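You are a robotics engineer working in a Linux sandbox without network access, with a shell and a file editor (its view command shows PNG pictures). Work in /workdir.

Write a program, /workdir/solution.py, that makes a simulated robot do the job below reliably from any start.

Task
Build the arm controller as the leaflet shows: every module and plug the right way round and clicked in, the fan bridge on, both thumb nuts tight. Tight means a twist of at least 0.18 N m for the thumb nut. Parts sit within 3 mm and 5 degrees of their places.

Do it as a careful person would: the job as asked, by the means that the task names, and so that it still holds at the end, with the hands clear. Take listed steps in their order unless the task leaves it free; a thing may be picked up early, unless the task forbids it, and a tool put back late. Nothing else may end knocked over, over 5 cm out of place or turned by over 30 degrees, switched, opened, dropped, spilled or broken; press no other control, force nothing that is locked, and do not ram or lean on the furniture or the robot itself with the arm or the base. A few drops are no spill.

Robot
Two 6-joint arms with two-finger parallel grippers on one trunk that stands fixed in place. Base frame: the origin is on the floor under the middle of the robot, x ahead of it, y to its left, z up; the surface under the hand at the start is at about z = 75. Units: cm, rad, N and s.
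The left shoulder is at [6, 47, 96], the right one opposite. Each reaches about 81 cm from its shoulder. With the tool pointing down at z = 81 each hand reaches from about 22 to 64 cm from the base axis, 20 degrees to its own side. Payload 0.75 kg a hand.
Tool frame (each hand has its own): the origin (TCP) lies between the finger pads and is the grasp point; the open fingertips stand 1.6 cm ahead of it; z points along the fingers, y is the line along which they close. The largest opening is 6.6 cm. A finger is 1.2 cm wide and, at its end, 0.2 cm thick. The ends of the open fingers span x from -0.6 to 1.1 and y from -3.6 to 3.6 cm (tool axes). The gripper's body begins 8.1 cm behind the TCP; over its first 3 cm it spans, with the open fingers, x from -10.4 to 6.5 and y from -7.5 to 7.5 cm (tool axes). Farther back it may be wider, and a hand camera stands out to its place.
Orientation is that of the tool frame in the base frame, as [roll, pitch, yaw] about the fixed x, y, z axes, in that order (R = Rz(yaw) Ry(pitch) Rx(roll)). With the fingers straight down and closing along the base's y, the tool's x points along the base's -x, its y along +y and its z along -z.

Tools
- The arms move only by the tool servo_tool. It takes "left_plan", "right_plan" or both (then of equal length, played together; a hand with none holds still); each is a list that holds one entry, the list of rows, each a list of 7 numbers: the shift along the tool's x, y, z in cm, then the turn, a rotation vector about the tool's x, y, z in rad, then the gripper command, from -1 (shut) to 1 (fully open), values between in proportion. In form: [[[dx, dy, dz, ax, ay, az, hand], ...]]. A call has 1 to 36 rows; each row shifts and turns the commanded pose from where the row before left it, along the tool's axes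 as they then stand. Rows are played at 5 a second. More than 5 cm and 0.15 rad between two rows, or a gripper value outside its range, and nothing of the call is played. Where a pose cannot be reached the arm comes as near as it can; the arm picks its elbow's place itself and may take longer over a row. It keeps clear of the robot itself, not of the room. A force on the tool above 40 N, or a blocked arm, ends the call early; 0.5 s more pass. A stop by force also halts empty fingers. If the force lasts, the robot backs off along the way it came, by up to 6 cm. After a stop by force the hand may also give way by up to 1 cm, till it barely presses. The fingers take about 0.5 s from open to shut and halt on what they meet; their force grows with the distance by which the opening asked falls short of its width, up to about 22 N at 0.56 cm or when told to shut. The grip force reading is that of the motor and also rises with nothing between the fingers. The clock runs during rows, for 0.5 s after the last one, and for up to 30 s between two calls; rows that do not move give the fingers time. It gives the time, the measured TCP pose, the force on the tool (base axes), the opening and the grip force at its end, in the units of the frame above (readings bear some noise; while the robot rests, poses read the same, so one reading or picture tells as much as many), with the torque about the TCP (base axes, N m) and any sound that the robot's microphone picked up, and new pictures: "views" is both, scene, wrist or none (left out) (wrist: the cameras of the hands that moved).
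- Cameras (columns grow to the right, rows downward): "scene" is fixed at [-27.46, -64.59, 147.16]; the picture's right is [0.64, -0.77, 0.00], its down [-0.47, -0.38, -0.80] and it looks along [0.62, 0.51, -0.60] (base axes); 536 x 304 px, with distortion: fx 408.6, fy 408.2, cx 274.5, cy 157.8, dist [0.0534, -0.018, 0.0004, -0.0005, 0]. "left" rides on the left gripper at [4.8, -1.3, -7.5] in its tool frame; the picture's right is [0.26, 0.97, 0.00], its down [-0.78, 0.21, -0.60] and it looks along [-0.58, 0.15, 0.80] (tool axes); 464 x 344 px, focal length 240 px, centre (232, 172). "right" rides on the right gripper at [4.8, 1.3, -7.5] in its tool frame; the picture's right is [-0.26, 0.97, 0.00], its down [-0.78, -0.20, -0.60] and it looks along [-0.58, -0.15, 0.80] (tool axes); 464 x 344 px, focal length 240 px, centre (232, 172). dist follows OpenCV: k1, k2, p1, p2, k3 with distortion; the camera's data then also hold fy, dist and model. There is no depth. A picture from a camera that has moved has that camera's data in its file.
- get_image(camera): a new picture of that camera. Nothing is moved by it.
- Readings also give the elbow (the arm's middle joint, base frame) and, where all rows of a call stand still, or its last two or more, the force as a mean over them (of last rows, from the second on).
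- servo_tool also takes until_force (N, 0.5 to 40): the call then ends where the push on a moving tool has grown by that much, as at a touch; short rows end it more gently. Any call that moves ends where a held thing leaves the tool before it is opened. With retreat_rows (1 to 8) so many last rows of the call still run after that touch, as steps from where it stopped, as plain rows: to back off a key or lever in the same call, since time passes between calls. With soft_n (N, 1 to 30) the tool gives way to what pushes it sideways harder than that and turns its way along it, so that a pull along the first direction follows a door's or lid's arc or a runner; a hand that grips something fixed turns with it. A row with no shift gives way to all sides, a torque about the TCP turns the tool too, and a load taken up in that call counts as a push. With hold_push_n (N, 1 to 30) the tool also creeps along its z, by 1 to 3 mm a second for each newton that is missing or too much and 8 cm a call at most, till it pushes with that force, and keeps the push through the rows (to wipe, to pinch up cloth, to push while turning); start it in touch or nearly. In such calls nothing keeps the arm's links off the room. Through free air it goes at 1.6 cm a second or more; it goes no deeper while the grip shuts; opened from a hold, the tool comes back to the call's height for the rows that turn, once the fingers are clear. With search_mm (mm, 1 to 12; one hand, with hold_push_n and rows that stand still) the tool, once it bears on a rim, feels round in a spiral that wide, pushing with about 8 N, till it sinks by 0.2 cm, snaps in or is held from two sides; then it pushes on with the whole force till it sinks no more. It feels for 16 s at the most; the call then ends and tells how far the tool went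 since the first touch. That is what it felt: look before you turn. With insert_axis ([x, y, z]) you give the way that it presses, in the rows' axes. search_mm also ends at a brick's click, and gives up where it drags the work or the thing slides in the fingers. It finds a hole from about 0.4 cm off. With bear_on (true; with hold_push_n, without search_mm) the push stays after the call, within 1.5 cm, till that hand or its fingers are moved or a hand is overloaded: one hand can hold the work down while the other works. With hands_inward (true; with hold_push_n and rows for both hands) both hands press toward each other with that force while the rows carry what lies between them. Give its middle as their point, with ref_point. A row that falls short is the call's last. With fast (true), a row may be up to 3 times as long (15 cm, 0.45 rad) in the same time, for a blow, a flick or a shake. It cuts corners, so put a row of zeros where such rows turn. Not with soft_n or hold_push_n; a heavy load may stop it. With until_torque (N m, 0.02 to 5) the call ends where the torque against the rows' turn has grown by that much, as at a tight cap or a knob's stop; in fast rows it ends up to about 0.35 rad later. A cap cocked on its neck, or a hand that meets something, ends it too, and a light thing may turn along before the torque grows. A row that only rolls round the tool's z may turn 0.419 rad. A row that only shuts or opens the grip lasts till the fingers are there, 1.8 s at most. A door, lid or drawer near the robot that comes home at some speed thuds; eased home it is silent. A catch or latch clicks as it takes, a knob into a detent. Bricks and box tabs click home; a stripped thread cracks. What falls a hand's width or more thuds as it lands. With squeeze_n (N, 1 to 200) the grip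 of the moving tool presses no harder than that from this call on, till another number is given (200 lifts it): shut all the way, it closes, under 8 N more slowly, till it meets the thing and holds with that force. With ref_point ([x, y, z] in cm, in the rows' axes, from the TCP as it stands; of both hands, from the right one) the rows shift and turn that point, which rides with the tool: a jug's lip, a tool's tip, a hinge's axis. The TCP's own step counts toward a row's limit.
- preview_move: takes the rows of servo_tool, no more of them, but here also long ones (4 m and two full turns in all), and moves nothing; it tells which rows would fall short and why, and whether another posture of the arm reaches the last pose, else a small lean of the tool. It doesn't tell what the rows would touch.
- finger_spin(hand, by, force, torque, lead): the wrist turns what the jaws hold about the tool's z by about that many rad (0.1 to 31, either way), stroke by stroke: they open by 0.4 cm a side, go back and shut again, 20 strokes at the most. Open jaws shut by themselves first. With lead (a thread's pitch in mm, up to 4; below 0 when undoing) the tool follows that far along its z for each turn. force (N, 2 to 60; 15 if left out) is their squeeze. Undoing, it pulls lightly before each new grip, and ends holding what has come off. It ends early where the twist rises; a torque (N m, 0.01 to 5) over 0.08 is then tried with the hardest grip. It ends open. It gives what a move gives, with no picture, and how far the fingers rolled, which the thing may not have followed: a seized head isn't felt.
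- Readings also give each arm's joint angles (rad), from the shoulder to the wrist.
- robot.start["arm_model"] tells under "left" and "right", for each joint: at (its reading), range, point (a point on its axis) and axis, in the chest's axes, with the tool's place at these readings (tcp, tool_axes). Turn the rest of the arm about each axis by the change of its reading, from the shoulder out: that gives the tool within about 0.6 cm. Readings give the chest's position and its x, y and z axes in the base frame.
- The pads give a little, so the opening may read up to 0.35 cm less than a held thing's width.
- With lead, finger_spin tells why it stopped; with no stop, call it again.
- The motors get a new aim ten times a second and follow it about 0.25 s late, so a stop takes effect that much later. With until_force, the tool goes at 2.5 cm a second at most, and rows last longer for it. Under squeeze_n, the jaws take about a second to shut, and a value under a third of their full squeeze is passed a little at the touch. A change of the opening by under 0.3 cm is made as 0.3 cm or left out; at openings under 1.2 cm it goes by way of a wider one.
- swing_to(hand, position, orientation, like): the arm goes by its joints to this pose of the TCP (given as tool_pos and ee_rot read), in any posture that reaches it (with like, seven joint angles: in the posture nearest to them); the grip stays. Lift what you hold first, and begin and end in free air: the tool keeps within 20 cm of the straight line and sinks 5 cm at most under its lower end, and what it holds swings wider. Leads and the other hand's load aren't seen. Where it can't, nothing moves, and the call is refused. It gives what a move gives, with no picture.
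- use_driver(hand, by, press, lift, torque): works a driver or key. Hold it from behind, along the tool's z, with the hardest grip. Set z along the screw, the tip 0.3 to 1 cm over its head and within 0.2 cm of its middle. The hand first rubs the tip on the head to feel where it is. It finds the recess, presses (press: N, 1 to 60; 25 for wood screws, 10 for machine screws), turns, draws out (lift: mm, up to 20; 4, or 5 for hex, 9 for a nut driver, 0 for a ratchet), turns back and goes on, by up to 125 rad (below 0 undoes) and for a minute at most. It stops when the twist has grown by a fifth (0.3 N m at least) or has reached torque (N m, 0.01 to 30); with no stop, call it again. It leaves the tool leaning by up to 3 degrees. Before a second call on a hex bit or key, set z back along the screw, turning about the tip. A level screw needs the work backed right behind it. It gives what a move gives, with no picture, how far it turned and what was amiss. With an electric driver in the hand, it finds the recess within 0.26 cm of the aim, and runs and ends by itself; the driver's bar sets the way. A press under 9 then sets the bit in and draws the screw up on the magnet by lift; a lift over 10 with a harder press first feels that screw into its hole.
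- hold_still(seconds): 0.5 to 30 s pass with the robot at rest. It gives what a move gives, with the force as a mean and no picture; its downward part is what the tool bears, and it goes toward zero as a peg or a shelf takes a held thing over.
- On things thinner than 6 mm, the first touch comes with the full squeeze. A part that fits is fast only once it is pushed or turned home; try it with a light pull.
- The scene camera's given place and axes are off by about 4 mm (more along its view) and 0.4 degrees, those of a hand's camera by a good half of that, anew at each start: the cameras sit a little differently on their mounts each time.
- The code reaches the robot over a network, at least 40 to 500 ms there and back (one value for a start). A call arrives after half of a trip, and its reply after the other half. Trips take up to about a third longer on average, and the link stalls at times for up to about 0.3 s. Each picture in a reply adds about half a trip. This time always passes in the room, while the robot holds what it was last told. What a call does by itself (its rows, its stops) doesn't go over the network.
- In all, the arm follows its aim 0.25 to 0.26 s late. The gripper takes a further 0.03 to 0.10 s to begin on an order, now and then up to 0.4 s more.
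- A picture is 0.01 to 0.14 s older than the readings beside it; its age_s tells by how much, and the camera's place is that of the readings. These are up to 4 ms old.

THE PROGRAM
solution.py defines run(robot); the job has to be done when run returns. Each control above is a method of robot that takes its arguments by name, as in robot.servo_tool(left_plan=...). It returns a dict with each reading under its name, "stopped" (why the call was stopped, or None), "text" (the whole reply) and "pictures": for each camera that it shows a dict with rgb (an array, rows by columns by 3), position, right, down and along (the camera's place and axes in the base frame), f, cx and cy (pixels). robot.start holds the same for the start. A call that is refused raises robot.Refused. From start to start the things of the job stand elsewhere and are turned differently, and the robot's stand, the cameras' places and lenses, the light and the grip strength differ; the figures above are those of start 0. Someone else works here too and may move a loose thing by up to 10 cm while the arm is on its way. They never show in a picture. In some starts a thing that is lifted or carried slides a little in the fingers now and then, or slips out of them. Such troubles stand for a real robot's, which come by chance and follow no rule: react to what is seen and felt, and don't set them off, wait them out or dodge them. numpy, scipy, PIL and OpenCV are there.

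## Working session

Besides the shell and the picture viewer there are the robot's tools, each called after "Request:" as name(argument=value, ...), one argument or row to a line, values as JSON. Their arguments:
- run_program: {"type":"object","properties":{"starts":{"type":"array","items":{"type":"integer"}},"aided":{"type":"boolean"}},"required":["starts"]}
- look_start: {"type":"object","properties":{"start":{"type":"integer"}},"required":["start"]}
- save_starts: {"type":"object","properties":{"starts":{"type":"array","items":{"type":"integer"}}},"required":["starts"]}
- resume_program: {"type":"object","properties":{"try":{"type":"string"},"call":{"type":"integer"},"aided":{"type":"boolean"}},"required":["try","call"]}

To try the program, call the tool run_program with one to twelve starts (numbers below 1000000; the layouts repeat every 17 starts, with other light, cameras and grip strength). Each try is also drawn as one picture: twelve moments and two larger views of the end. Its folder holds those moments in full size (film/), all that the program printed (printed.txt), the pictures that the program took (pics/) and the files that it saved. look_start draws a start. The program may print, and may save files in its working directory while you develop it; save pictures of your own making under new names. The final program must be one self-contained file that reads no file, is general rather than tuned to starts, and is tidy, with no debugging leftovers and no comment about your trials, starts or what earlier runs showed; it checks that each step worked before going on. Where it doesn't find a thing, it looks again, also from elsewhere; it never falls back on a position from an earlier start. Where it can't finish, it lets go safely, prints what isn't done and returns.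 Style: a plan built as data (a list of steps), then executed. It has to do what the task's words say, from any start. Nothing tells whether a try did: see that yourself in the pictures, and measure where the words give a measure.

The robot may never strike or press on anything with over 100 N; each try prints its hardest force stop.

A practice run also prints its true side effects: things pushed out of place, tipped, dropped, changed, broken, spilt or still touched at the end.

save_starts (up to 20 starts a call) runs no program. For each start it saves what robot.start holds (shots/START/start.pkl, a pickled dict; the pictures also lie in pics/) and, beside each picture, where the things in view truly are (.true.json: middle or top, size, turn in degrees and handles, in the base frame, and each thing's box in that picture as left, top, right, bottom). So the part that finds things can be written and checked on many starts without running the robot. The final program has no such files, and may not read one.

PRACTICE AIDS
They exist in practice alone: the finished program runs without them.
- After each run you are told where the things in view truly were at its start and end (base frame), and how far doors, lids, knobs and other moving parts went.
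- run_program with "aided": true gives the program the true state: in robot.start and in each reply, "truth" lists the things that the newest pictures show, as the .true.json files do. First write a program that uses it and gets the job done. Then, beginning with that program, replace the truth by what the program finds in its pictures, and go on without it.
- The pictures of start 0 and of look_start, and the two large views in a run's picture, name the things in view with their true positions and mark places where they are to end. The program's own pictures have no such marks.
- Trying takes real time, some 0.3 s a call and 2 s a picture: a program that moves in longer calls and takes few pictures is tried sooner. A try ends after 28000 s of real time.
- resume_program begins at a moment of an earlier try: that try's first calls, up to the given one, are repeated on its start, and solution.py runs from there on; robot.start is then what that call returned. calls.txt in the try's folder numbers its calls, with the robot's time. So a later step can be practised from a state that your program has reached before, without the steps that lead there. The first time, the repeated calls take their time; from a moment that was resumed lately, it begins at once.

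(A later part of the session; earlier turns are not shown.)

```bash
cd /workdir; cat src/i_steps.py src/j_plan.py
```

```text
# ---------------------------------------------------------------- handling a part

GRASP_DOUBTS = [spreads(0.06, 0.05, 0.04, 0.012, 0.01, 0.02),             # as it was taken,
                spreads(0.25, 0.05, 0.3, 0.012, 0.015, 0.02),             # slid in the fingers,
                spreads(0.3, 0.08, 0.3, 0.02, 0.2, 0.03)]                 # and swung round between them
NUT_DOUBT = spreads(0.04, 0.04, 0.2, 0.01, 0.01, 0.001)
NUT_START, NUT_HOME = 5.57, 5.04                  # heights on the board: set on the thread, and screwed down
GRIP_PUSH, FINGERTIP_PUSH = 25.0, 36.0
ROLL_LIMIT = 2.7
TIGHT_TWIST = 0.25                                # N m as read, with the wrist's own friction of about 0.04


def check_way_round(bench, view, part):
    """Try an upright part's model turned the other ways round, and keep what fits best."""
    if part.kind.symmetry and part.upright:
        others = bench.bodies(view, [part])
        poses = [part.pose @ turn(z=quarter * np.pi / 2) for quarter in range(4 // part.kind.symmetry)]
        part.put(max((judge(view, others, Body(part.shape, pose), LYING_DOUBT) for pose in poses), key=lambda seen: seen.score).pose)


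def take_hold(bench, part, hold):
    """Shut the fingers on a part. Returns False if it turns out not to lie as was thought."""
    arm, planned = hold.arm, part.pose
    bench.calibrate(arm)
    bench.use(arm)
    gate, opening = part.top - apply(part.pose @ hold.grip, FINGERTIP)[2], hold.width + Planner(bench, part).pick(hold)[1]
    bench.travel(arm, shift(z=gate + 3.0) @ part.pose @ hold.grip, opening)
    bench.holds_tried.append(part.pose @ hold.grip)
    for height in (3.0, 0.6):
        arm.approach(shift(z=gate + height) @ part.pose @ hold.grip)
        view = bench.look(arm)
        bench.follow(view, part, 0.25)
        if height > 1:
            if part.known:
                check_way_round(bench, view, part)
            bench.take_stock(view)
        if not part.known or part.doubtful:
            return False
        if (np.abs(offset(part.pose, planned)) > (1.5, 1.5, 0.4)).any():
            bench.holds_tried.pop()
            return False
    arm.clicked = False
    if arm.ease(part.pose @ hold.grip, [FINGERTIP], gate, 0.0, 0.12) > 0.3:
        part.doubtful = True
        raise Setback(f'the fingers do not get down beside the {part.name}')
    astray = to_vector(inverse(part.pose @ hold.grip) @ arm.pose) * (1, 0, 1, 0, 1, 0)
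    arm.jaws(0.0)
    if not -0.7 < arm.width - hold.width < 1.0:
        part.doubtful = True
        if arm.width < 0.4:
            part.lose()
        arm.jaws(opening)
        raise Setback(f'the fingers missed the {part.name}')
    bench.hunches_tried, bench.holds_tried, part.vain_searches = [], [], 0
    part.put(arm.pose @ inverse(hold.grip @ from_vector(astray)), arm)
    arm.load, part.grasped = part, part.local
    return True


def look_in_hand(bench, arm, wary=False):
    """Learn where the hand is and how its load sits in it, if wary with less trust in the grasp."""
    view, part = bench.look(arm), arm.load
    body, tip = Body(part.shape, arm.pose @ part.grasped), arm.pose @ shift(*FINGERTIP)
    fits = [locate(view, bench.bodies(view, [part]), [body], tip, doubt) for doubt in GRASP_DOUBTS]
    choice = np.argmax([fit.agreement - (0.02 if wary else 0.1) * i for i, fit in enumerate(fits)])
    part.put(fits[choice].motion @ body.pose, arm)
    if choice:
        part.grasped = part.local


def let_go(arm, play=RELEASE_PLAY, height=0.3):
    """Open the jaws and lift the fingertips to a height over the part's top."""
    part, arm.load = arm.load, None
    arm.relax()
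    if part.carrier is arm:
        part.put(part.pose)
    start = arm.pose
    arm.jaws(arm.width + play)
    arm.withdraw(start, part.top - apply(start, FINGERTIP)[2] + height)


def lay_down(bench, arm, spot):
    part = arm.load
    bench.travel(arm, shift(z=CLEARANCE) @ spot @ inverse(part.local))
    look_in_hand(bench, arm)
    arm.clicked = False
    arm.ease(spot @ inverse(part.local), [apply(part.local, part.shape.middle)], 0.3, 0.5, 0.2)
    let_go(arm)
    if slant(spot) < 0.1 and slant(part.pose) < 0.1:
        part.put(shift(*part.pose[:2, 3], apply(spot, part.shape.points)[:, 2].min()) @ turn(z=heading(part.pose)))
    else:
        part.doubtful = True


def fetch(bench, name, seats):
    """Get a part of this name into a hand that can bring it to one of the seats. Returns that hand and that seat."""
    for _ in range(10):
        bench.survey()
        routes = [Planner(bench, part).best_route(seats) for part in bench.parts if part.name == name and part.lying]
        route = min(routes, key=lambda route: route.strain, default=None)
        if route is None or not np.isfinite(route.strain):
            for route in routes:
                route.part.lose()
            raise Setback(f'no {name} is to be found within reach')
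        if take_hold(bench, route.part, route.hold):
            arm = route.hold.arm
            arm.withdraw(arm.pose, 0.6)
            if route.spot is None:
                return arm, route.seat
            lay_down(bench, arm, route.spot)
    raise Setback(f'no grip brings the {name} to its place')


def enter(bench, arm, seat, rim, marks):
    """Lower the load onto its seat; marks are its points that must be centred before they pass the height rim.

    It is in when it comes to rest well under the rim: as the model has that, or as an earlier touch has felt it.
    """
    part, gate, touches = arm.load, rim + 0.18, []

    def goal(height=0.0):
        return shift(z=height) @ bench.board.pose @ seat @ inverse(part.local)

    bench.travel(arm, goal(gate + 1.5))
    for miss in (0, 0, 0.2, -0.2, 0):
        for height in (1.5, 0.6):
            arm.approach(goal(gate + height))
            look_in_hand(bench, arm, wary=bool(touches))
            if arm.angles_at(goal()) is None:
                raise Setback(f'the {part.name} has shifted too far in the fingers')
        arm.clicked = False
        height = arm.ease(goal() @ shift(x=miss), apply(part.local, marks), gate, 0.3, guided=True)
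        bench.calibration.board_was_touched()
        touches.append(apply(arm.pose, FINGERTIP)[2])
        if arm.clicked or height < 0.2 + rim / 2 or (height < rim + 0.3 and touches[-1] < max(touches) - 0.28):
            return
        arm.relax()
        arm.withdraw(arm.pose, 0.3)
    raise Setback(f'the {part.name} does not go in')


def inspect(bench, arm, part, seat, doubt):
    """Look at a part on the board and fix it there. Returns its offset from the seat."""
    view = bench.look(arm)
    seen = judge(view, bench.bodies(view, [part]), Body(part.shape, bench.board.pose @ seat), doubt)
    if seen.score < STILL_THERE:
        part.lose()
        raise Setback(f'the {part.name} is not to be seen in its place')
    part.put(seen.pose, bench.calibration)
    return offset(part.local, seat)


def push_on_top(bench, arm, part):
    """Press a part that stands in its socket with the shut fingertips."""
    grip = inverse(part.pose) @ arm.pose
    point = (*part.kind.grips[0][0][:2], part.shape.high[2])
    goal = part.pose @ frame(point, grip[:3, :3]) @ shift(*-FINGERTIP)
    arm.rise(goal[2, 3] + 2.0 - arm.pose[2, 3])
    arm.jaws(0.0)
    arm.approach(shift(z=2.0) @ goal)
    bench.look(arm)
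    arm.approach(shift(z=0.6) @ goal)
    arm.clicked = False
    arm.ease(goal, [FINGERTIP], 0.0, 0.6, 0.1)
    arm.press(FINGERTIP_PUSH)
    arm.relax()
    arm.withdraw(arm.pose, 0.4)
    bench.calibration.board_was_touched()
    return arm.clicked


def mend_latches(bench, arm):
    """For each latch that was heard to let go, press the nearest parts till one of them clicks again."""
    for _ in range(3):
        if arm.pops:
            place = arm.pops.pop()
            near = [part for part in bench.fitted() if gap(place[None], part) < 4]
            any(push_on_top(bench, arm, part) for part in sorted(near, key=lambda part: gap(place[None], part)))


# ---------------------------------------------------------------- the steps

def look_over_kit(bench):
    bench.survey()


def plug_in(bench, name, socket):
    x, y, size_x, size_y = SOCKETS[socket]
    arm, seat = fetch(bench, name, [shift(x, y, PCB_TOP)])
    part = arm.load
    enter(bench, arm, seat, SOCKET_TOP - PCB_TOP, [(0, -size_y / 2, 0), (0, size_y / 2, 0)])
    arm.press(GRIP_PUSH)
    let_go(arm)
    arm.rise(2.0)
    doubt = spreads(0.05, 0.05, 0.3, 0.03, 0.03, 0.03)
    aside, up, angle = inspect(bench, arm, part, seat, doubt)
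    clicked = arm.clicked
    if not clicked or up > 0.25:
        clicked |= push_on_top(bench, arm, part)
        arm.rise(2.0)
        aside, up, angle = inspect(bench, arm, part, seat, doubt)
    mend_latches(bench, arm)
    if not clicked or aside > 0.25 or up > 0.25 or angle > 0.09:
        part.put(part.pose @ turn(z=np.pi * (part.kind.symmetry == 2)))
        raise Setback(f'the {name} has not clicked home')


def lay_on_studs(bench, name):
    studs = np.array(list(STUDS.values()))
    arm, seat = fetch(bench, name, [shift(*studs.mean(0), POST_TOP)])
    part = arm.load
    enter(bench, arm, seat, STUD_TOP - POST_TOP, np.c_[studs - studs.mean(0), (0, 0)])
    let_go(arm)
    arm.rise(3.0)
    aside, up, angle = inspect(bench, arm, part, seat, spreads(0.15, 0.15, 0.4, 0.03, 0.03, 0.02))
    if aside > 0.25 or up > 0.3 or angle > 0.05:
        part.put(part.pose)
        raise Setback(f'the {name} does not lie flat on its posts')


def fix_on_stud(bench, nut, stud):
    height = np.clip((inverse(bench.board.pose) @ nut.pose)[2, 3], NUT_HOME, NUT_START)
    nut.put(bench.board.pose @ shift(*stud, height), bench.calibration)


def hold_nut_on_stud(bench, name, stud):
    """Take hold of the nut that is on a stud already, or else set one on it. Returns the hand."""
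    seats = [shift(*stud, NUT_START) @ turn(z=yaw) for yaw in np.arange(8) * np.pi / 4]
    for _ in range(3):
        bench.survey()
        for nut in bench.things():
            if nut.name == name and nut.upright and offset(nut.pose, bench.board.pose @ seats[0])[0] < 1:
                fix_on_stud(bench, nut, stud)
                planner = Planner(bench, nut)
                hold = min(planner.holds, key=lambda hold: planner.seat_strain(hold, nut.local))
                if take_hold(bench, nut, hold):
                    return hold.arm
    arm, seat = fetch(bench, name, seats)
    nut = arm.load
    enter(bench, arm, seat, STUD_TOP - NUT_START, [(0, 0, 0)])
    arm.clicked = False
    arm.press(10.0)
    if offset(inverse(bench.board.pose) @ nut.pose, seat)[1] < NUT_HOME - NUT_START + 0.1:
        nut.doubtful = True
        arm.relax()
        arm.withdraw(arm.pose, 1.0)
        raise Setback(f'the {name} drops down the stud, and so is the wrong way up')
    return arm


def take_nut_anew(bench, arm, stud):
    """Let go, roll the hand back well over the bridge and take the nut again. Returns its axis' place in the hand."""
    nut = arm.load
    let_go(arm, 2.2, -0.5)
    arm.unroll(-ROLL_LIMIT)
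    bench.calibration.board_was_touched()
    inspect(bench, arm, nut, shift(*stud, np.clip(nut.local[2, 3], NUT_HOME, NUT_START)), NUT_DOUBT)
    goal = nut.pose @ shift(*nut.kind.grips[0][0]) @ turn(z=heading(inverse(nut.pose) @ arm.pose @ POINTING_DOWN))
    arm.centre(goal @ POINTING_DOWN @ shift(z=-FINGERTIP[2]), (0, 0, FINGERTIP[2]))
    arm.load = nut
    arm.jaws(0.0)
    return (inverse(arm.pose) @ nut.pose)[:3, 3]


def screw_on(bench, name, stud):
    arm = hold_nut_on_stud(bench, name, STUDS[stud])
    nut = arm.load
    axis = nut.local[:3, 3]
    fix_on_stud(bench, nut, STUDS[stud])
    for stroke in range(14):
        if stroke < 2 or nut.local[2, 3] > NUT_START - 0.1:
            arm.clicked = False
            arm.press(10.0)
        stopped = arm.roll(ROLL_LIMIT - arm.angles[5], axis, until_torque=0.14)
        axis = take_nut_anew(bench, arm, STUDS[stud])
        if stopped and nut.local[2, 3] < NUT_HOME + 0.35:
            if arm.wring(axis, TIGHT_TWIST):
                let_go(arm)
                arm.rise(2.0)
                inspect(bench, arm, nut, shift(*STUDS[stud], NUT_HOME), NUT_DOUBT)
                return
            axis = take_nut_anew(bench, arm, STUDS[stud])
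    raise Setback(f'the {name} does not come tight')


# ---------------------------------------------------------------- the job

PLAN = [
    ('looking over the kit', look_over_kit),
    ('the processor', plug_in, 'processor', 'processor'),
    ('the regulator', plug_in, 'regulator', 'regulator'),
    ('the relay', plug_in, 'relay', 'relay'),
    ('the BASE driver', plug_in, 'red driver', 'BASE'),
    ('the LIFT driver', plug_in, 'yellow driver', 'LIFT'),
    ('the GRIP driver', plug_in, 'white driver', 'GRIP'),
    ('the inner terminal plug', plug_in, 'terminal plug', 'inner terminal'),
    ('the outer terminal plug', plug_in, 'terminal plug', 'outer terminal'),
    ('the fan bridge', lay_on_studs, 'fan bridge'),
    ('the first thumb nut', screw_on, 'thumb nut', 'first stud'),
    ('the second thumb nut', screw_on, 'thumb nut', 'second stud'),
]
ATTEMPTS = 6


def free_hands(bench):
    """Lay down or let go what a hand still holds, and lift the hand clear."""
    for arm in bench.arms:
        part = arm.load
        if part and arm.width < 0.4:
            arm.load = None
            if part.carrier is arm:
                part.lose()
        elif part and part.carrier is arm:
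            arm.relax()
            if bench.board.doubtful:
                bench.find_board()
            route = Planner(bench, part).put_aside(Hold(arm, inverse(part.local), arm.width))
            if route.spot is None:
                raise Setback(f'there is no room to lay the {part.name} down')
            lay_down(bench, arm, route.spot)
        elif part:
            let_go(arm)
        if not arm.parked:
            arm.relax()
            arm.rise(TRANSIT_HEIGHT - arm.pose[2, 3])


def draw_back(bench):
    for arm in bench.arms:
        bench.park(arm)


def carry_out(bench, action, arguments):
    for attempt in range(ATTEMPTS):
        try:
            if attempt or any(arm.load for arm in bench.arms):
                free_hands(bench)
            action(bench, *arguments)
            return True
        except Setback as setback:
            print(f'setback: {setback}')
            bench.calibration.board_was_touched(0.6)
    return False


def run(robot):
    bench = Bench(robot)
    to_do = list(PLAN)
    while to_do and carry_out(bench, to_do[0][1], to_do[0][2:]):
        to_do.pop(0)
    if not carry_out(bench, draw_back, ()):
        to_do.append(('drawing the hands back',))
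    print('not done: ' + ', '.join(step[0] for step in to_do) if to_do else 'the controller is built')
```

```bash
cd /workdir; cat src/f_arm.py
```

```text
# ---------------------------------------------------------------- arms that learn where they truly are

FULL_OPENING = 6.6
TOUCH = 7.0                                       # N; the joints' friction alone reads less
FAULT_DOUBT = spreads(*[0.025] * 6, 0.01, 0.01, 0.15, 0.15, 0.5, *[0.08] * 3, *[0.005] * 3)
PLAY = spreads(0.07, 0.07, 0.05, 0.004, 0.004, 0.003)


class Setback(Exception):
    """Something did not go as planned; the step is taken up again from what can be seen."""


class Calibration:
    """A Kalman filter over the board's x, y and heading, the faults of both arms, and the ground's x, y and heading.

    An arm's faults are its joints' offsets, the sag of two joints, its stand's place and its camera's seat.
    The ground is where the board first lay; what lies loose keeps its place on it while the estimates improve.
    """

    FAULTS = {'left': slice(3, 20), 'right': slice(20, 37)}

    def __init__(self):
        self.state = np.zeros(40)
        self.doubt = block_diag(spreads(4, 4, 0.2), FAULT_DOUBT, FAULT_DOUBT, spreads(0, 0, 0))

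    @property
    def pose(self):
        return self.board_pose(self.state)

    @property
    def ground(self):
        return self.board_pose(self.state[37:])

    def pin_ground(self):
        order = np.r_[0:37, 0:3]
        self.state, self.doubt = self.state[order], self.doubt[np.ix_(order, order)]

    def place_board(self, position, yaw):
        self.state[:3] = *position[:2], yaw
        self.doubt[:3], self.doubt[:, :3] = 0, 0
        self.doubt[:3, :3] = spreads(3, 3, 0.15)

    def board_pose(self, state):
        return shift(state[0], state[1], TABLE + TRAY_FLOOR) @ turn(z=state[2])

    def true_pose(self, hand, read, state):
        faults, q = state[self.FAULTS[hand]], joint_angles(hand, read)
        lever = norm((read[:3, 3] - SHOULDER[hand])[:2]) / 50 - 1
        q += faults[:6] + (0, faults[6] * lever, faults[7] * np.cos(q[1] + q[2]), 0, 0, 0)
        return shift(*faults[8:11]) @ tool_pose(hand, q) @ from_vector(faults[11:])

    def on_board(self, arm, state):
        return inverse(self.board_pose(state)) @ self.true_pose(arm.name, arm.read, state)

    def expected_error(self, arm):
        """Covariance of the tool's pose on the board, in the tool's axes, and how that pose depends on the state."""
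        back = inverse(self.on_board(arm, self.state))
        slopes = np.stack([to_vector(back @ self.on_board(arm, self.state + 1e-5 * step)) * 1e5
                           for step in np.eye(len(self.state))], 1)
        return slopes @ self.doubt @ slopes.T + PLAY, slopes

    def learn(self, arm, seen, doubt_left):
        """Take in that a picture shows the tool at this pose on the board."""
        expected, slopes = self.expected_error(arm)
        gain = self.doubt @ slopes.T @ np.linalg.inv(expected)
        self.state = self.state + gain @ to_vector(inverse(self.on_board(arm, self.state)) @ seen)
        self.doubt = self.doubt + gain @ (doubt_left - expected) @ gain.T
        self.doubt[3:37, 3:37] += 2e-4 * block_diag(FAULT_DOUBT, FAULT_DOUBT)
        arm.slack = inverse(self.on_board(arm, self.state)) @ seen

    def board_was_touched(self, distance=0.2):
        self.doubt[:3, :3] += spreads(distance, distance, 0.075 * distance)


class HandView(View):
    """A view that knows the hand it was taken from."""

    def __init__(self, picture, arm):
        super().__init__(picture, arm.pose @ arm.mount, arm.gains)
        self.arm, self.width, self.shows_board = arm, arm.width, False

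    def fingers(self):
        return [Body(shape, self.pose @ inverse(self.arm.mount) @ shift(y=side * self.width / 2)) for side, shape in FINGERS.items()]


class Arm:
    def __init__(self, robot, name, calibration):
        self.robot, self.name, self.calibration = robot, name, calibration
        self.slack, self.load, self.clicked, self.parked = np.eye(4), None, False, False
        self.pops = []                            # where the fingertips were when a latch let go
        self.note(robot.start)
        self.opening, self.aim = self.width, self.read
        picture = robot.start['pictures'][name]
        axes = Rotation.from_matrix(np.stack([picture['right'], picture['down'], picture['along']], 1)).as_matrix()
        self.mount, self.gains = inverse(self.read) @ frame(picture['position'], axes), white_balance(picture['rgb'])
        self.mount = shift(*camera_offset([(View(picture, self.mount, self.gains), self.width)])) @ self.mount

    def note(self, reply):
        self.read = frame(reply[f'{self.name}_tool_pos'], Rotation.from_euler('xyz', reply[f'{self.name}_ee_rot']).as_matrix())
        self.width = reply[f'{self.name}_width']
        self.force = np.array(reply.get(f'{self.name}_mean force', reply[f'{self.name}_ft_force']))
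        self.twist = reply[f'{self.name}_ft_torque'][2]
        for line in reply['text'].splitlines():
            if line.startswith('heard'):
                self.clicked |= 'snap' in line or 'click' in line
                self.pops += [apply(self.pose, FINGERTIP)] * line.count('pop')

    @property
    def pose(self):
        return self.calibration.true_pose(self.name, self.read, self.calibration.state) @ self.slack

    @property
    def angles(self):
        return joint_angles(self.name, self.read)

    def reading_at(self, goal, rounds=4):
        read = goal
        for _ in range(rounds):
            read = read @ inverse(self.calibration.true_pose(self.name, read, self.calibration.state) @ self.slack) @ goal
        return read

    def angles_at(self, goal):
        """The joints' angles for a true pose; None if it is out of reach."""
        faults = self.calibration.state[Calibration.FAULTS[self.name]]
        q = joint_angles(self.name, shift(*-faults[8:11]) @ goal) - faults[:6]
        return q if (LOWEST_ANGLES < q).all() and (q < HIGHEST_ANGLES).all() else None

    def vantage(self, target, distance, roll, slope=-0.3):
        """How far the tool must lean, and its pose, for the camera to show target at this slope below its axis."""
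        sight = self.mount[:3, 3] + distance * self.mount[:3, :3] @ unit((0, slope, 1))
        axis = unit(np.cross((0, 0, -1), target - SHOULDER[self.name]))
        for lean in np.arange(0, 0.91, 0.1):
            pose = shift(*target) @ turn(*lean * axis) @ turn(z=roll) @ POINTING_DOWN @ shift(*-sight)
            q = self.angles_at(pose)
            if q is not None and q[2] > 0.8:
                return lean, pose
        return np.inf, None

    def picture(self):
        self.slack = np.eye(4)
        return HandView(self.robot.get_image(camera=self.name)['pictures'][self.name], self)

    def play(self, rows, **options):
        """Play rows with the jaws as last ordered; returns why they were stopped, if they were."""
        grip = float(np.clip(2 * self.opening / FULL_OPENING - 1, -1, 1))
        for first in range(0, len(rows), 36):
            plan = [[*map(float, row), grip] for row in rows[first:first + 36]]
            try:
                reply = self.robot.servo_tool(**{f'{self.name}_plan': [plan]}, **options)
            except self.robot.Refused as refusal:
                raise Setback(f'a move was refused: {refusal}') from refusal
            self.note(reply)
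            if self.load and self.width < 0.4:
                raise Setback(f'the {self.load.name} slipped out of the fingers')
            if reply['stopped']:
                self.aim = self.read
                return reply['stopped']
        return None

    def move(self, *goals, stride=3.0, straight=True):
        """Move through free air by way of these true poses."""
        aims = [self.read] + [self.reading_at(goal) for goal in goals]
        rows = [row for a, b in zip(aims, aims[1:]) for row in rows_along(path(self.name, a, b, stride, straight))]
        stopped = self.play(rows + [np.zeros(6)])
        self.aim = self.read
        if stopped:
            raise Setback(f'the {self.name} arm was stopped: {stopped}')

    def nudge(self, motion, still=1):
        """Add a small motion, in the tool's axes, to the command, which then may lie beyond what the tool touches."""
        self.aim = self.aim @ motion
        way = to_vector(motion)
        count = int(max(norm(way[:3]) / 0.4, norm(way[3:]) / 0.1)) + 1
        return self.play([way / count] * count + [np.zeros(6)] * still)

    def relax(self):
        """Take back all that the command lies beyond the tool."""
        self.nudge(inverse(self.aim) @ self.read, still=2)

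    def lean(self, force):
        """Add this force to the tool's push, by giving each joint the lead that its share of it takes."""
        q = self.angles
        levers = np.array([tool_pose(self.name, q + 1e-4 * step)[:3, 3] - tool_pose(self.name, q)[:3, 3] for step in np.eye(6)]) * 100
        return self.nudge(inverse(tool_pose(self.name, q)) @ tool_pose(self.name, q + levers @ force / JOINT_STIFFNESS), still=2)

    def jaws(self, opening):
        self.opening = min(opening, FULL_OPENING)
        self.play(np.zeros((3, 6)))

    def rise(self, height):
        """Go straight up; the shoulder's friction may take a second go."""
        goal = shift(z=height) @ self.pose
        for _ in range(3):
            if goal[2, 3] - self.pose[2, 3] < 0.4:
                break
            self.move(shift(z=0.6) @ goal, stride=2.0)

    def withdraw(self, start, height):
        """Rise to a height over the pose start, in small steps that keep the fingertips from straying sideways."""
        for _ in range(16):
            error = apply(start, FINGERTIP) - apply(self.pose, FINGERTIP)
            if error[2] < -height:
                break
            self.nudge(inverse(self.pose) @ shift(*0.8 * np.clip(error[:2], -0.4, 0.4), 0.33) @ self.pose)
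        self.aim = self.read

    def approach(self, goal):
        for _ in range(3):
            self.move(goal, stride=1.0)
            if norm((self.pose - goal)[:3, 3]) < 0.3:
                break

    def press(self, limit):
        """Lean on what the tool touches, giving way sideways, till it clicks or the push reaches limit."""
        for _ in range(int(limit / 2.5)):
            if self.clicked or self.force[2] >= limit:
                break
            self.lean((*np.clip(0.4 * self.force[:2], -2, 2), -4.0))

    def ease(self, goal, points, gate, depth, tolerance=0.055, guided=False):
        """Sink onto goal in small steps, with these points of the tool centred before they pass the height gate.

        Under the gate, a guided load is left to find its own way. It ends at a touch, a click or depth under goal.
        Returns the height that is left over goal.
        """
        targets = apply(goal, points)
        for step in range(60):
            errors = targets - apply(self.pose, points)
            error, yaw = errors.mean(0), heading(goal @ inverse(self.pose))
            height, centred = -error[2], np.linalg.norm(errors[:, :2], axis=1).max() < tolerance
            through = height < gate - 0.15
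            arrived = height < 0.07 - depth and (centred or through)
            if self.clicked or self.force[2] > TOUCH or arrived or (step > 45 and not through):
                break
            sink = np.clip(height + depth, 0, 0.2) if centred or through else np.clip(height - gate - 0.2, 0, 0.25)
            error, yaw = (error * 0, 0) if through and guided else (0.7 * np.clip(error, -0.4, 0.4), 0.6 * yaw)
            self.nudge(inverse(self.pose) @ frame(self.pose[:3, 3] + (*error[:2], -sink), about_z(yaw) @ self.pose[:3, :3]))
        return float((apply(self.pose, points) - targets)[:, 2].mean())

    def roll(self, angle, point, advance=0.0, **options):
        """Turn about the line along the tool's z through point, and follow that line by advance."""
        count = int(abs(angle) / 0.14) + 1
        stopped = self.play([[0, 0, advance / count, 0, 0, angle / count]] * count, ref_point=[*map(float, point)], **options)
        if not stopped:
            self.aim = self.aim @ shift(*point) @ turn(z=angle) @ shift(*-np.array(point)) @ shift(z=advance)
        return stopped

    def unroll(self, angle):
        """Roll the open hand quickly till its last joint has this angle."""
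        way = angle - self.angles[5]
        count = int(abs(way) / 0.4) + 1
        self.play([[0, 0, 0, 0, 0, way / count]] * count + [np.zeros(6)])
        self.aim = self.read

    def centre(self, goal, point):
        """Bring a point of the tool to where goal has it, in small steps."""
        for _ in range(14):
            error = apply(goal, point) - apply(self.pose, point)
            if norm(error[:2]) < 0.06 and abs(error[2]) < 0.15:
                break
            self.nudge(inverse(self.pose) @ shift(*0.7 * np.clip(error, -0.4, 0.4)) @ self.pose)
        self.aim = self.read

    def wring(self, point, reading):
        """Roll on in growing steps. Returns whether the twist, as a mean over three of them, came up to this reading."""
        twists = [0.0, 0.0]
        for step in np.linspace(0.05, 0.12, 8):
            self.roll(step, point)
            twists.append(self.twist)
            if np.mean(twists[-3:]) >= reading:
                return True
        return False
```

```bash
cd /workdir; cat src/g_bench.py
```

```text
# ---------------------------------------------------------------- what lies where

FLOOR = TABLE + TRAY_FLOOR
SAFE_HEIGHT, TRANSIT_HEIGHT = 108.0, FLOOR + 9.8  # of the tool: over all that stands near, and over the board
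TALL = 103.0                                      # things beyond the tray's ends may be this high
PLATFORM = (19.0, 83.2)                           # front and top of the robot's own deck
CLEARANCE = 1.2
LYING_DOUBT, TILT_DOUBT = spreads(0.35, 0.35, 0.05, 0.003, 0.003, 0.12), spreads(0, 0, 0.08, 0.06, 0.06, 0)
FLAT_DOUBT, LEANING_DOUBT = spreads(0.2, 0.2, 0.02, 0.002, 0.002, 0.2), spreads(0.2, 0.2, 0.15, 0.15, 0.15, 0.2)
VIEW_DOUBT = spreads(0.12, 0.12, 0.03, 0.003, 0.003, 0.01)
SURE, CONFIRMED, LIKELY, STILL_THERE = 0.62, 0.5, 0.35, 0.26               # scores of a likeness
SEARCHES = 3                                      # rounds over the whole tray before a part is given up
Sighting = namedtuple('Sighting', 'score share pose doubt')
NOT_SEEN, score_of = Sighting(0.0, 0.0, None, None), attrgetter('score')


class Thing:
    """Its pose counts from its carrier's: a hand, the calibration (which has the board's pose) or nothing."""

    def __init__(self, kind):
        self.kind, self.name, self.shape = kind, kind.name, kind.shape
        self.carrier, self.local, self.known = None, None, False
        self.last_seen, self.doubtful, self.vain_searches = None, False, 0

    def lose(self):
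        self.last_seen = self.middle if self.known else self.last_seen
        self.carrier, self.known, self.doubtful = None, False, self.last_seen is not None

    def put(self, pose, carrier=None):
        self.carrier, self.local, self.known = carrier, inverse(carrier.pose) @ pose if carrier else pose, True
        self.plumb = inverse(pose) @ levelled(pose)
        middles, halves = self.shape.boxes.mean(1), np.ptp(self.shape.boxes, axis=1) / 2
        middles, halves = middles @ self.plumb[:3, :3], halves @ np.abs(self.plumb[:3, :3])
        self.level_boxes = middles - halves, middles + halves

    @property
    def pose(self):
        return self.carrier.pose @ self.local if self.carrier else self.local

    @property
    def body(self):
        return Body(self.shape, self.pose)

    @property
    def middle(self):
        return apply(self.pose, self.shape.middle)

    @property
    def top(self):
        return apply(self.pose, self.shape.points)[:, 2].max()

    @property
    def upright(self):
        return slant(self.pose) < 0.5

    @property
    def lying(self):
        return self.known and self.carrier is None


def gap(points, thing):
    """How near these points come to a thing when they are lowered from above."""
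    local, (low, high) = apply(inverse(thing.pose @ thing.plumb), points)[:, None], thing.level_boxes
    beyond = np.maximum(np.maximum((low - local) * (1, 1, 0), local - high), 0)
    return float(np.sqrt((beyond ** 2).sum(2).min(initial=np.inf)))


class Relief:
    """The heights of some things over a grid on the table, each thing widened by a margin."""

    CORNER, CELL, CELLS = np.array([0.0, -70.0]), 0.2, np.array([450, 700])

    def __init__(self, things, margin):
        grid, tops = np.full(self.CELLS[::-1], TABLE, np.float32), []
        for thing in things:
            for (x0, y0, _), (x1, y1, z) in zip(*thing.level_boxes):
                tops.append(apply(thing.pose @ thing.plumb, [(x0, y0, z), (x1, y0, z), (x1, y1, z), (x0, y1, z)]))
        for top in sorted(tops, key=lambda top: top[0, 2]):
            cv2.fillConvexPoly(grid, self.cells(top), float(top[0, 2]))
        self.grid = cv2.dilate(grid, cv2.getStructuringElement(cv2.MORPH_ELLIPSE, (2 * round(margin / self.CELL) + 1,) * 2))
        self.grid[:, :round(PLATFORM[0] / self.CELL)] = PLATFORM[1]

    def cells(self, points):
        return np.clip(np.rint((points[..., :2] - self.CORNER) / self.CELL), 0, self.CELLS - 1).astype(np.int32)

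    def under(self, points):
        cells = self.cells(points)
        return self.grid[cells[..., 1], cells[..., 0]]

    def headroom(self, points):
        return (points[..., 2] - self.under(points)).min(-1)

    def behind(self, view, pixel):
        """Where a part would stand whose middle shows at this pixel."""
        for height in np.arange(FLOOR + 7.0, TABLE - 0.3, -0.2):
            point = view.on_plane(pixel, height + 1.2)
            if self.under(point) >= height:
                return np.r_[point[:2], self.under(point)]


def patches(view, mask, height):
    """The patches of a mask, largest first, each as points on the plane at that height."""
    count, labels, stats, _ = cv2.connectedComponentsWithStats(cv2.morphologyEx(
        mask.astype(np.uint8), cv2.MORPH_OPEN, np.ones((3, 3), np.uint8)))
    order = 1 + np.argsort(-stats[1:, cv2.CC_STAT_AREA])
    return [view.on_plane(np.argwhere(labels == i)[:, ::-1], height) for i in order if stats[i, cv2.CC_STAT_AREA] > 300]


def outline(points):
    """Middle, size (short side first) and heading of the short side of the least rectangle round the points."""
    middle, size, angle = cv2.minAreaRect(points[:, :2].astype(np.float32))
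    return np.array(middle), np.sort(size), np.radians(angle + 90 * (size[0] > size[1]))


def judge(view, others, body, doubt, halo=3):
    """Fit a part's model to the picture, and score the likeness."""
    fit = locate(view, others, [body], shift(*apply(body.pose, body.shape.middle)), doubt, (1.5, 1.0, 0.7, 0.7))
    body = Body(body.shape, fit.motion @ body.pose)
    share, off_tint = appraise(view, others, body)
    likeness = (matches(view, others, [body], 1, halo).max() + fit.agreement) / 2 - max(0.0, off_tint - 0.1)
    return Sighting(likeness + 0.4 * (explained(view, others, body) - 0.65), share, body.pose, fit.doubt)


def guesses(view, others, kind, place, tumbled, lean=(0, 0)):
    """The best sighting of a part that stands flat at a place and, if it may have tumbled, of one on each of its faces."""
    origin = shift(*place)
    for i, poses in enumerate(postures(kind, lean)):
        trials = [(*search(view, others, [Body(kind.shape, origin @ pose)], origin, spreads(0.4, 0.4, 0, 0, 0, 0)), pose)
                  for pose in poses]
        motion, _, pose = max(trials, key=lambda trial: trial[1])
        body = Body(kind.shape, origin @ from_vector(motion) @ pose)
        if i == 0 and not any(lean):
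            yield judge(view, others, body, FLAT_DOUBT)
        if not tumbled:
            break
        yield judge(view, others, body, LEANING_DOUBT)


def settle(scenes, kind, place):
    """The sighting of a part at a place that holds best in all these pairs of a view and the other things in it."""
    def track(seen):
        sightings = []
        for view, others in scenes * 2:
            seen = judge(view, others, Body(kind.shape, seen.pose), seen.doubt + VIEW_DOUBT, halo=10)
            sightings = (sightings + [seen])[-len(scenes):]
        scores, shares = np.array([seen[:2] for seen in sightings]).T
        scatter = np.ptp([apply(seen.pose, kind.shape.middle) for seen in sightings], axis=0).max()
        flat = slant(seen.pose) < 0.03
        return seen._replace(score=scores @ shares / max(shares.sum(), 1.0) - 0.3 * scatter + 0.02 * flat)

    best = NOT_SEEN
    for leans in ([(0, 0)], [(0.45, 0), (-0.45, 0), (0, 0.45), (0, -0.45)]):
        for scene in scenes if best.score < SURE else []:
            firsts = [seen for lean in leans for seen in guesses(*scene, kind, place, True, lean)]
            best = max(best, *map(track, sorted(firsts, key=score_of)[-4:]), key=score_of)
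    return best


class Bench:
    def __init__(self, robot):
        self.calibration = Calibration()
        self.arms = [Arm(robot, name, self.calibration) for name in SHOULDER]
        self.board, self.tray = (Thing(Kind(name, 1, 1, shape, []))
                                 for name, shape in (('board', board_shape()), ('tray', tray_shape())))
        self.parts = [Thing(kind) for kind in KIT for _ in range(kind.count)]
        self.focus = np.r_[np.mean([arm.read[:2, 3] for arm in self.arms], 0), FLOOR]
        self.last_heading, self.calibrated, self.views = None, [], deque(maxlen=16)
        self.hunches_tried, self.holds_tried = [], []

    def things(self, without=()):
        return [thing for thing in [self.tray, self.board] + self.parts if thing.known and thing not in without]

    def fitted(self):
        return [part for part in self.parts if part.carrier is self.calibration]

    def bodies(self, view, without=()):
        floor = [] if self.tray.known else [Body(BARE_FLOOR, shift(*self.focus))]
        return [thing.body for thing in self.things(without)] + floor + view.fingers()

    def relief(self, margin, without=()):
        return Relief([thing for thing in self.things(without) if thing.carrier not in self.arms], margin)

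    def beyond_tray(self, points):
        """How far points lie outside the tray, across it and along it."""
        return np.abs(apply(inverse(self.tray.pose), points)[..., :2]) - TRAY_SIZE / 2

    def overhang(self, points):
        """How far the hand with these points reaches past the tray's ends, where something tall may stand."""
        beyond = self.beyond_tray(points)[..., 1] if self.tray.known else 0.0
        return np.maximum(beyond * (points[..., 2] < TALL), 0).max(-1)

    # -------- getting about

    def use(self, arm):
        """Have this arm, and only this one, over the work."""
        for other in self.arms:
            if other is not arm:
                self.park(other)
        if arm.parked:
            arm.move(self.perch(arm), straight=False)
            arm.parked = False

    def perch(self, arm):
        outward = (self.focus if self.board.known else arm.pose[:3, 3]) - SHOULDER[arm.name]
        place = SHOULDER[arm.name][:2] + unit(outward[:2]) * min(norm(outward[:2]), 45.0)
        return shift(*place, SAFE_HEIGHT) @ turn(z=np.arctan2(outward[1], outward[0])) @ POINTING_DOWN

    def park(self, arm):
        if not arm.parked:
            self.travel(arm, self.perch(arm))
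            arm.move(tool_pose(arm.name, PARKING_ANGLES[arm.name]), straight=False)
            arm.parked = True

    def travel(self, arm, goal, opening=None):
        """Go to goal clear of all that is known. A load is carried low, so that it has no height to fall from."""
        start, load, relief = arm.pose, arm.load, self.relief(CLEARANCE)
        stride, least = (1.5, FLOOR) if load else (3.0, TRANSIT_HEIGHT)
        points = np.vstack([PALM_POINTS, open_fingers(arm.width)]
                           + ([apply(load.local, lattice(load.shape.low, load.shape.high, 1.5))] if load else []))

        def way(*stops):
            poses = np.array([start] + [pose for a, b in zip(stops, stops[1:]) for pose in path(arm.name, a, b, stride)[1:]])
            hands = np.array([apply(pose, points) for pose in poses])
            needs = np.maximum(poses[:, 2, 3] + CLEARANCE - relief.headroom(hands), least)
            needs[[0, -1]] = np.maximum(needs, poses[:, 2, 3])[[0, -1]]
            along = stride * np.arange(len(poses))
            heights = (needs - np.abs(along[:, None] - along)).max(1)
            heights = np.minimum(np.maximum.accumulate(heights), np.maximum.accumulate(heights[::-1])[::-1])
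            hands[..., 2] += (heights - poses[:, 2, 3])[:, None]
            poses[:, 2, 3] = heights
            overhangs = self.overhang(hands)
            risk = (10 * (np.maximum(overhangs - max(1.5, *overhangs[[0, -1]]), 0) ** 2).sum()
                    + 20 * sum(arm.angles_at(pose) is None for pose in poses))
            return risk + len(poses) + (0.5 * (hands[..., 2].min(1) - FLOOR).sum() if load else 0), risk, poses

        ways = [way(start, goal)]
        if self.tray.known and (load or ways[0][1] > 0):
            for via in apply(self.tray.pose, lattice((-8, -16, 0), (8, 16, 0), 4.0)):
                via[2] = max(start[2, 3], goal[2, 3]) if load else max(min(start[2, 3], goal[2, 3]), least)
                ways.append(way(start, frame(via, start[:3, :3]), frame(via, goal[:3, :3]), goal))
        poses = min(ways, key=lambda way: way[0])[2]
        arm.rise(poses[0][2, 3] - start[2, 3])
        arm.opening = opening or arm.opening
        arm.move(*poses[1:], poses[-1], goal, stride=1.5 * stride)

    def look_at(self, target, distance, roll=0.0, slope=-0.3):
        """Look at target with the hand that is better placed, from farther off if it has no room; None if out of reach."""
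        arm = min(self.arms, key=lambda arm: (not arm.load, arm.vantage(target, distance, roll, slope)[0] + 0.35 * arm.parked))
        if self.board.known:
            self.calibrate(arm)
        relief, points = self.relief(CLEARANCE), np.vstack([PALM_POINTS, open_fingers(FULL_OPENING)])
        for distance in np.arange(distance, 45.0, 3.0):
            pose = arm.vantage(target, distance, roll, slope)[1]
            if pose is None:
                continue
            hand = apply(pose, points)
            if self.overhang(hand) < 2 and self.overhang(hand * (1, 1, 0)) < 5 and relief.headroom(hand) > 2:
                self.use(arm)
                self.travel(arm, pose, None if arm.load else FULL_OPENING)
                return self.look(arm)
        return None

    # -------- the board and the tray

    def look(self, arm):
        """Take a picture and learn from the board, if it is in it, where the hand is."""
        view = arm.picture()
        view.shows_board = self.board.known and self.register(view)
        self.views.append(view)
        if self.board.known and arm in self.calibrated and not view.shows_board:
            if gap(apply(arm.pose, [FINGERTIP]) * (1, 1, 0), self.board) == 0:
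                self.board.doubtful = True
                raise Setback('the board is not where it was')
        return view

    def fit_board(self, view):
        built, doubt = [self.board] + self.fitted(), self.calibration.expected_error(view.arm)[0]
        scales = (2.0, 1.2, 0.7, 0.7) if view.arm in self.calibrated else (4.0, 3.0, 2.0, 1.2, 0.7, 0.7)
        return locate(view, self.bodies(view, built), [thing.body for thing in built], view.arm.pose, doubt, scales)

    def register(self, view):
        arm, fit = view.arm, self.fit_board(view)
        seen = inverse(fit.motion @ self.board.pose) @ arm.pose
        as_expected = arm in self.calibrated and norm((inverse(self.board.pose) @ arm.pose - seen)[:3, 3]) < 0.3
        if fit.agreement < (0.4 if as_expected else 0.55):
            return False
        ground = self.calibration.ground
        self.calibration.learn(arm, seen, fit.doubt)
        drift = self.calibration.ground @ inverse(ground)
        for thing in self.things():
            thing.local = drift @ thing.local if thing.lying else thing.local
        for earlier in self.views:
            earlier.pose = drift @ earlier.pose
        view.pose = arm.pose @ arm.mount
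        self.focus, self.last_heading = self.board.pose[:3, 3], heading(self.board.pose)
        return True

    def find_board(self):
        """Seek the board by its green and, if it has been seen, round its last pose."""
        for arm in self.arms:
            arm.rise(TRANSIT_HEIGHT + 2.0 - arm.pose[2, 3])
        turns = () if self.last_heading is None else (0, 0.15, -0.15, 0.3, -0.3, 0.45, -0.45)
        earlier = [(self.focus[:2], self.last_heading + angle) for angle in turns]
        self.board.lose()
        targets = [self.focus + (x, y, 0) for y in (0, 18, -18) for x in (0, -12, 12)]
        for _ in range(14):
            view = targets and self.look_at(targets.pop(0), 33.0)
            if not view:
                continue
            red, green, blue = blur(view.image, 1.5).transpose(2, 0, 1)
            green = (green > 1.25 * red) & (green > 1.03 * blue) & (green > 25)
            outlines = [outline(points) for points in patches(view, green, FLOOR + PCB_TOP)[:2]]
            places = [(middle, yaw) for middle, size, yaw in outlines if np.abs(size / PCB_SIZE - 1).max() < 0.2]
            if any(self.try_board(view, *place) for place in places + earlier):
                self.board.doubtful = False
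                return
            for middle, size, _ in outlines:
                if size.max() < 1.3 * PCB_SIZE.max() and size.prod() > 25 and norm(middle - view.on_plane((232, 80), FLOOR)[:2]) > 2:
                    targets.insert(0, np.r_[middle, FLOOR])
        raise Setback('the board is nowhere to be seen')

    def try_board(self, view, middle, yaw):
        def agreement(yaw):
            self.calibration.place_board(middle, yaw)
            self.board.put(self.calibration.pose, self.calibration)
            return self.fit_board(view).agreement

        agreement(max((yaw, wrap(yaw + np.pi)), key=agreement))
        if not self.register(view):
            self.board.lose()
        return self.board.known

    def calibrate(self, arm):
        """Look at the board from three sides, once for each arm."""
        if arm in self.calibrated:
            return
        self.use(arm)
        seen = 0
        for distance, roll in ((30.0, 0.0), (22.0, 1.1), (22.0, -1.1)):
            pose = arm.vantage(self.focus, distance, roll)[1]
            if pose is not None:
                self.travel(arm, pose)
                seen += self.look(arm).shows_board
        if seen < 2:
            self.board.doubtful = True
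            raise Setback(f'the {arm.name} hand does not see the board')
        self.calibrated.append(arm)

    def find_tray(self):
        """Gather the tray's blue from views round the board till it has the tray's size. Returns those views."""
        self.calibration.pin_ground()
        views = []
        for distance, roll in ((30.0, 0.0), (36.0, 0.5), (36.0, -0.5)):
            views += filter(None, [self.look_at(apply(self.board.pose, (0, y, 0)), distance, roll) for y in (0, 17, -17)])
            blue_points = [self.board.pose[:3, 3]]
            for view in views:
                red, green, blue = blur(view.image, 1.5).transpose(2, 0, 1)
                for points in patches(view, (blue > 1.3 * red) & (green > 1.17 * red) & (blue > 1.06 * green) & (blue > 60), FLOOR):
                    distances = np.linalg.norm(points - blue_points[0], axis=1)
                    blue_points += [points] * bool(distances.min() < 16 and distances.max() < 40)
            middle, size, yaw = outline(np.vstack(blue_points))
            if np.abs(size - TRAY_SIZE).max() < 3.5:
                self.tray.put(shift(*middle, TABLE) @ turn(z=yaw))
                return views
        raise Setback('the tray is not to be made out')

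    # -------- the loose parts

    def follow(self, view, part, least_share=0.7):
        """Correct a part's pose if the view should show it; lose the part if it is not there."""
        others, sight = self.bodies(view, [part]), part.middle - view.pose[:3, 3]
        if norm(sight) < 38 and unit(sight)[2] < -0.6 and appraise(view, others, part.body)[0] > least_share:
            seen = judge(view, others, part.body, LYING_DOUBT + TILT_DOUBT * (slant(part.pose) > 0.05))
            if seen.score > STILL_THERE:
                part.put(seen.pose, part.carrier)
            else:
                part.lose()

    def identify(self, view, place):
        """The sighting and the kind of part that best explain what is seen at a place."""
        others, best = self.bodies(view), (NOT_SEEN, None)
        for kind in KIT:
            tumbled = any(part.kind is kind and part.doubtful and not part.known for part in self.parts)
            share, off_tint = appraise(view, others, Body(kind.shape, shift(*place) @ turn(z=heading(self.board.pose))))
            if share > 0.4 and (tumbled or off_tint < 0.55):
                for seen in guesses(view, others, kind, place, tumbled):
                    if seen.share > 0.6 and seen.score > best[0].score:
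                        best = seen, kind
        return best

    def missing(self, kind=None):
        return [part for part in self.parts if not part.known and kind in (None, part.kind)]

    def take_stock(self, view, margin=0.0):
        """Follow the lying parts, and seek the missing ones in the spots of the picture that nothing explains.

        Returns the sightings that call for a closer look, with their kinds, the best first.
        """
        for part in self.parts:
            if part.lying:
                self.follow(view, part)
        relief, hunches = self.relief(0.0), []
        for pixel in odd_spots(view, self.bodies(view)) if self.missing() else []:
            place = relief.behind(view, pixel)
            taken = any(gap(place[None], part) < 0.3 for part in self.parts if part.lying)
            on_board = place[2] > FLOOR + 1 and not any(part.doubtful for part in self.missing())
            in_range = (self.beyond_tray(place) < (margin, 0)).all() and place[0] > PLATFORM[0] + 1.5
            if self.missing() and in_range and not taken and not on_board:
                seen, kind = self.identify(view, place)
                if seen.score > SURE and self.missing(kind):
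                    self.missing(kind)[0].put(seen.pose)
                elif seen.score > LIKELY:
                    hunches.append((seen, kind))
        return sorted(hunches, key=lambda hunch: -hunch[0].score)

    def examine(self, part):
        """Look at a part from three sides and settle how it lies; lose it if it is not there after all."""
        views = filter(None, (self.look_at(part.middle, 18.0, roll, slope=0.0) for roll in (0.0, 1.6, -1.6, 0.8, -0.8)))
        scenes, seen = [(view, self.bodies(view, [part])) for view in list(islice(views, 3))], NOT_SEEN
        if len(scenes) > 1:
            x, y, z = middle = oddest_point(scenes, np.r_[part.middle[:2], FLOOR] + lattice((-3, -3, 0), (3, 3, 6.5), 0.25))
            seen = settle(scenes, part.kind, (x, y, np.clip(self.relief(0.0, [part]).under(middle), z - 1.5, z - 0.4)))
        if seen.score > CONFIRMED:
            part.put(seen.pose)
            part.doubtful = False
        else:
            part.lose()

    def find_parts(self):
        """Look where the missing parts were last seen, then over the tray and beside it, till all are known."""
        vantages = [(np.r_[part.last_seen[:2], FLOOR], 24.0, roll, 6.0) for roll in (0.0, 1.6)
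                    for part in self.parts if part.doubtful and part.last_seen is not None]
        vantages += [(apply(self.tray.pose, (x, y, TRAY_FLOOR)), distance, roll, margin)
                     for x, distance, roll, margin in ((0, 30, 0, 0), (5, 26, 0.5, 0), (-5, 26, -0.5, 6), (0, 30, -1.0, 6), (0, 30, 1.0, 6))
                     for y in (0, 16, -16)]
        while True:
            for part in self.parts:
                if part.lying and part.doubtful:
                    self.examine(part)
            if all(part.vain_searches >= SEARCHES for part in self.missing()):
                return
            if not vantages:
                self.hunches_tried.clear()
                for part in self.missing():
                    part.vain_searches += 1
                return
            *vantage, margin = vantages.pop(0)
            view = self.look_at(*vantage)
            for seen, kind in self.take_stock(view, margin) if view else []:
                middle = apply(seen.pose, kind.shape.middle)
                if self.missing(kind) and all(norm(middle - other) > 1.5 for other in self.hunches_tried):
                    self.hunches_tried.append(middle)
                    part = self.missing(kind)[0]
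                    part.put(seen.pose)
                    part.doubtful = True

    def survey(self):
        """See to it that the board, the tray and the parts are known."""
        if self.board.doubtful or not self.board.known:
            self.find_board()
        if not self.tray.known:
            for view in self.find_tray():
                self.take_stock(view)
        self.find_parts()
```

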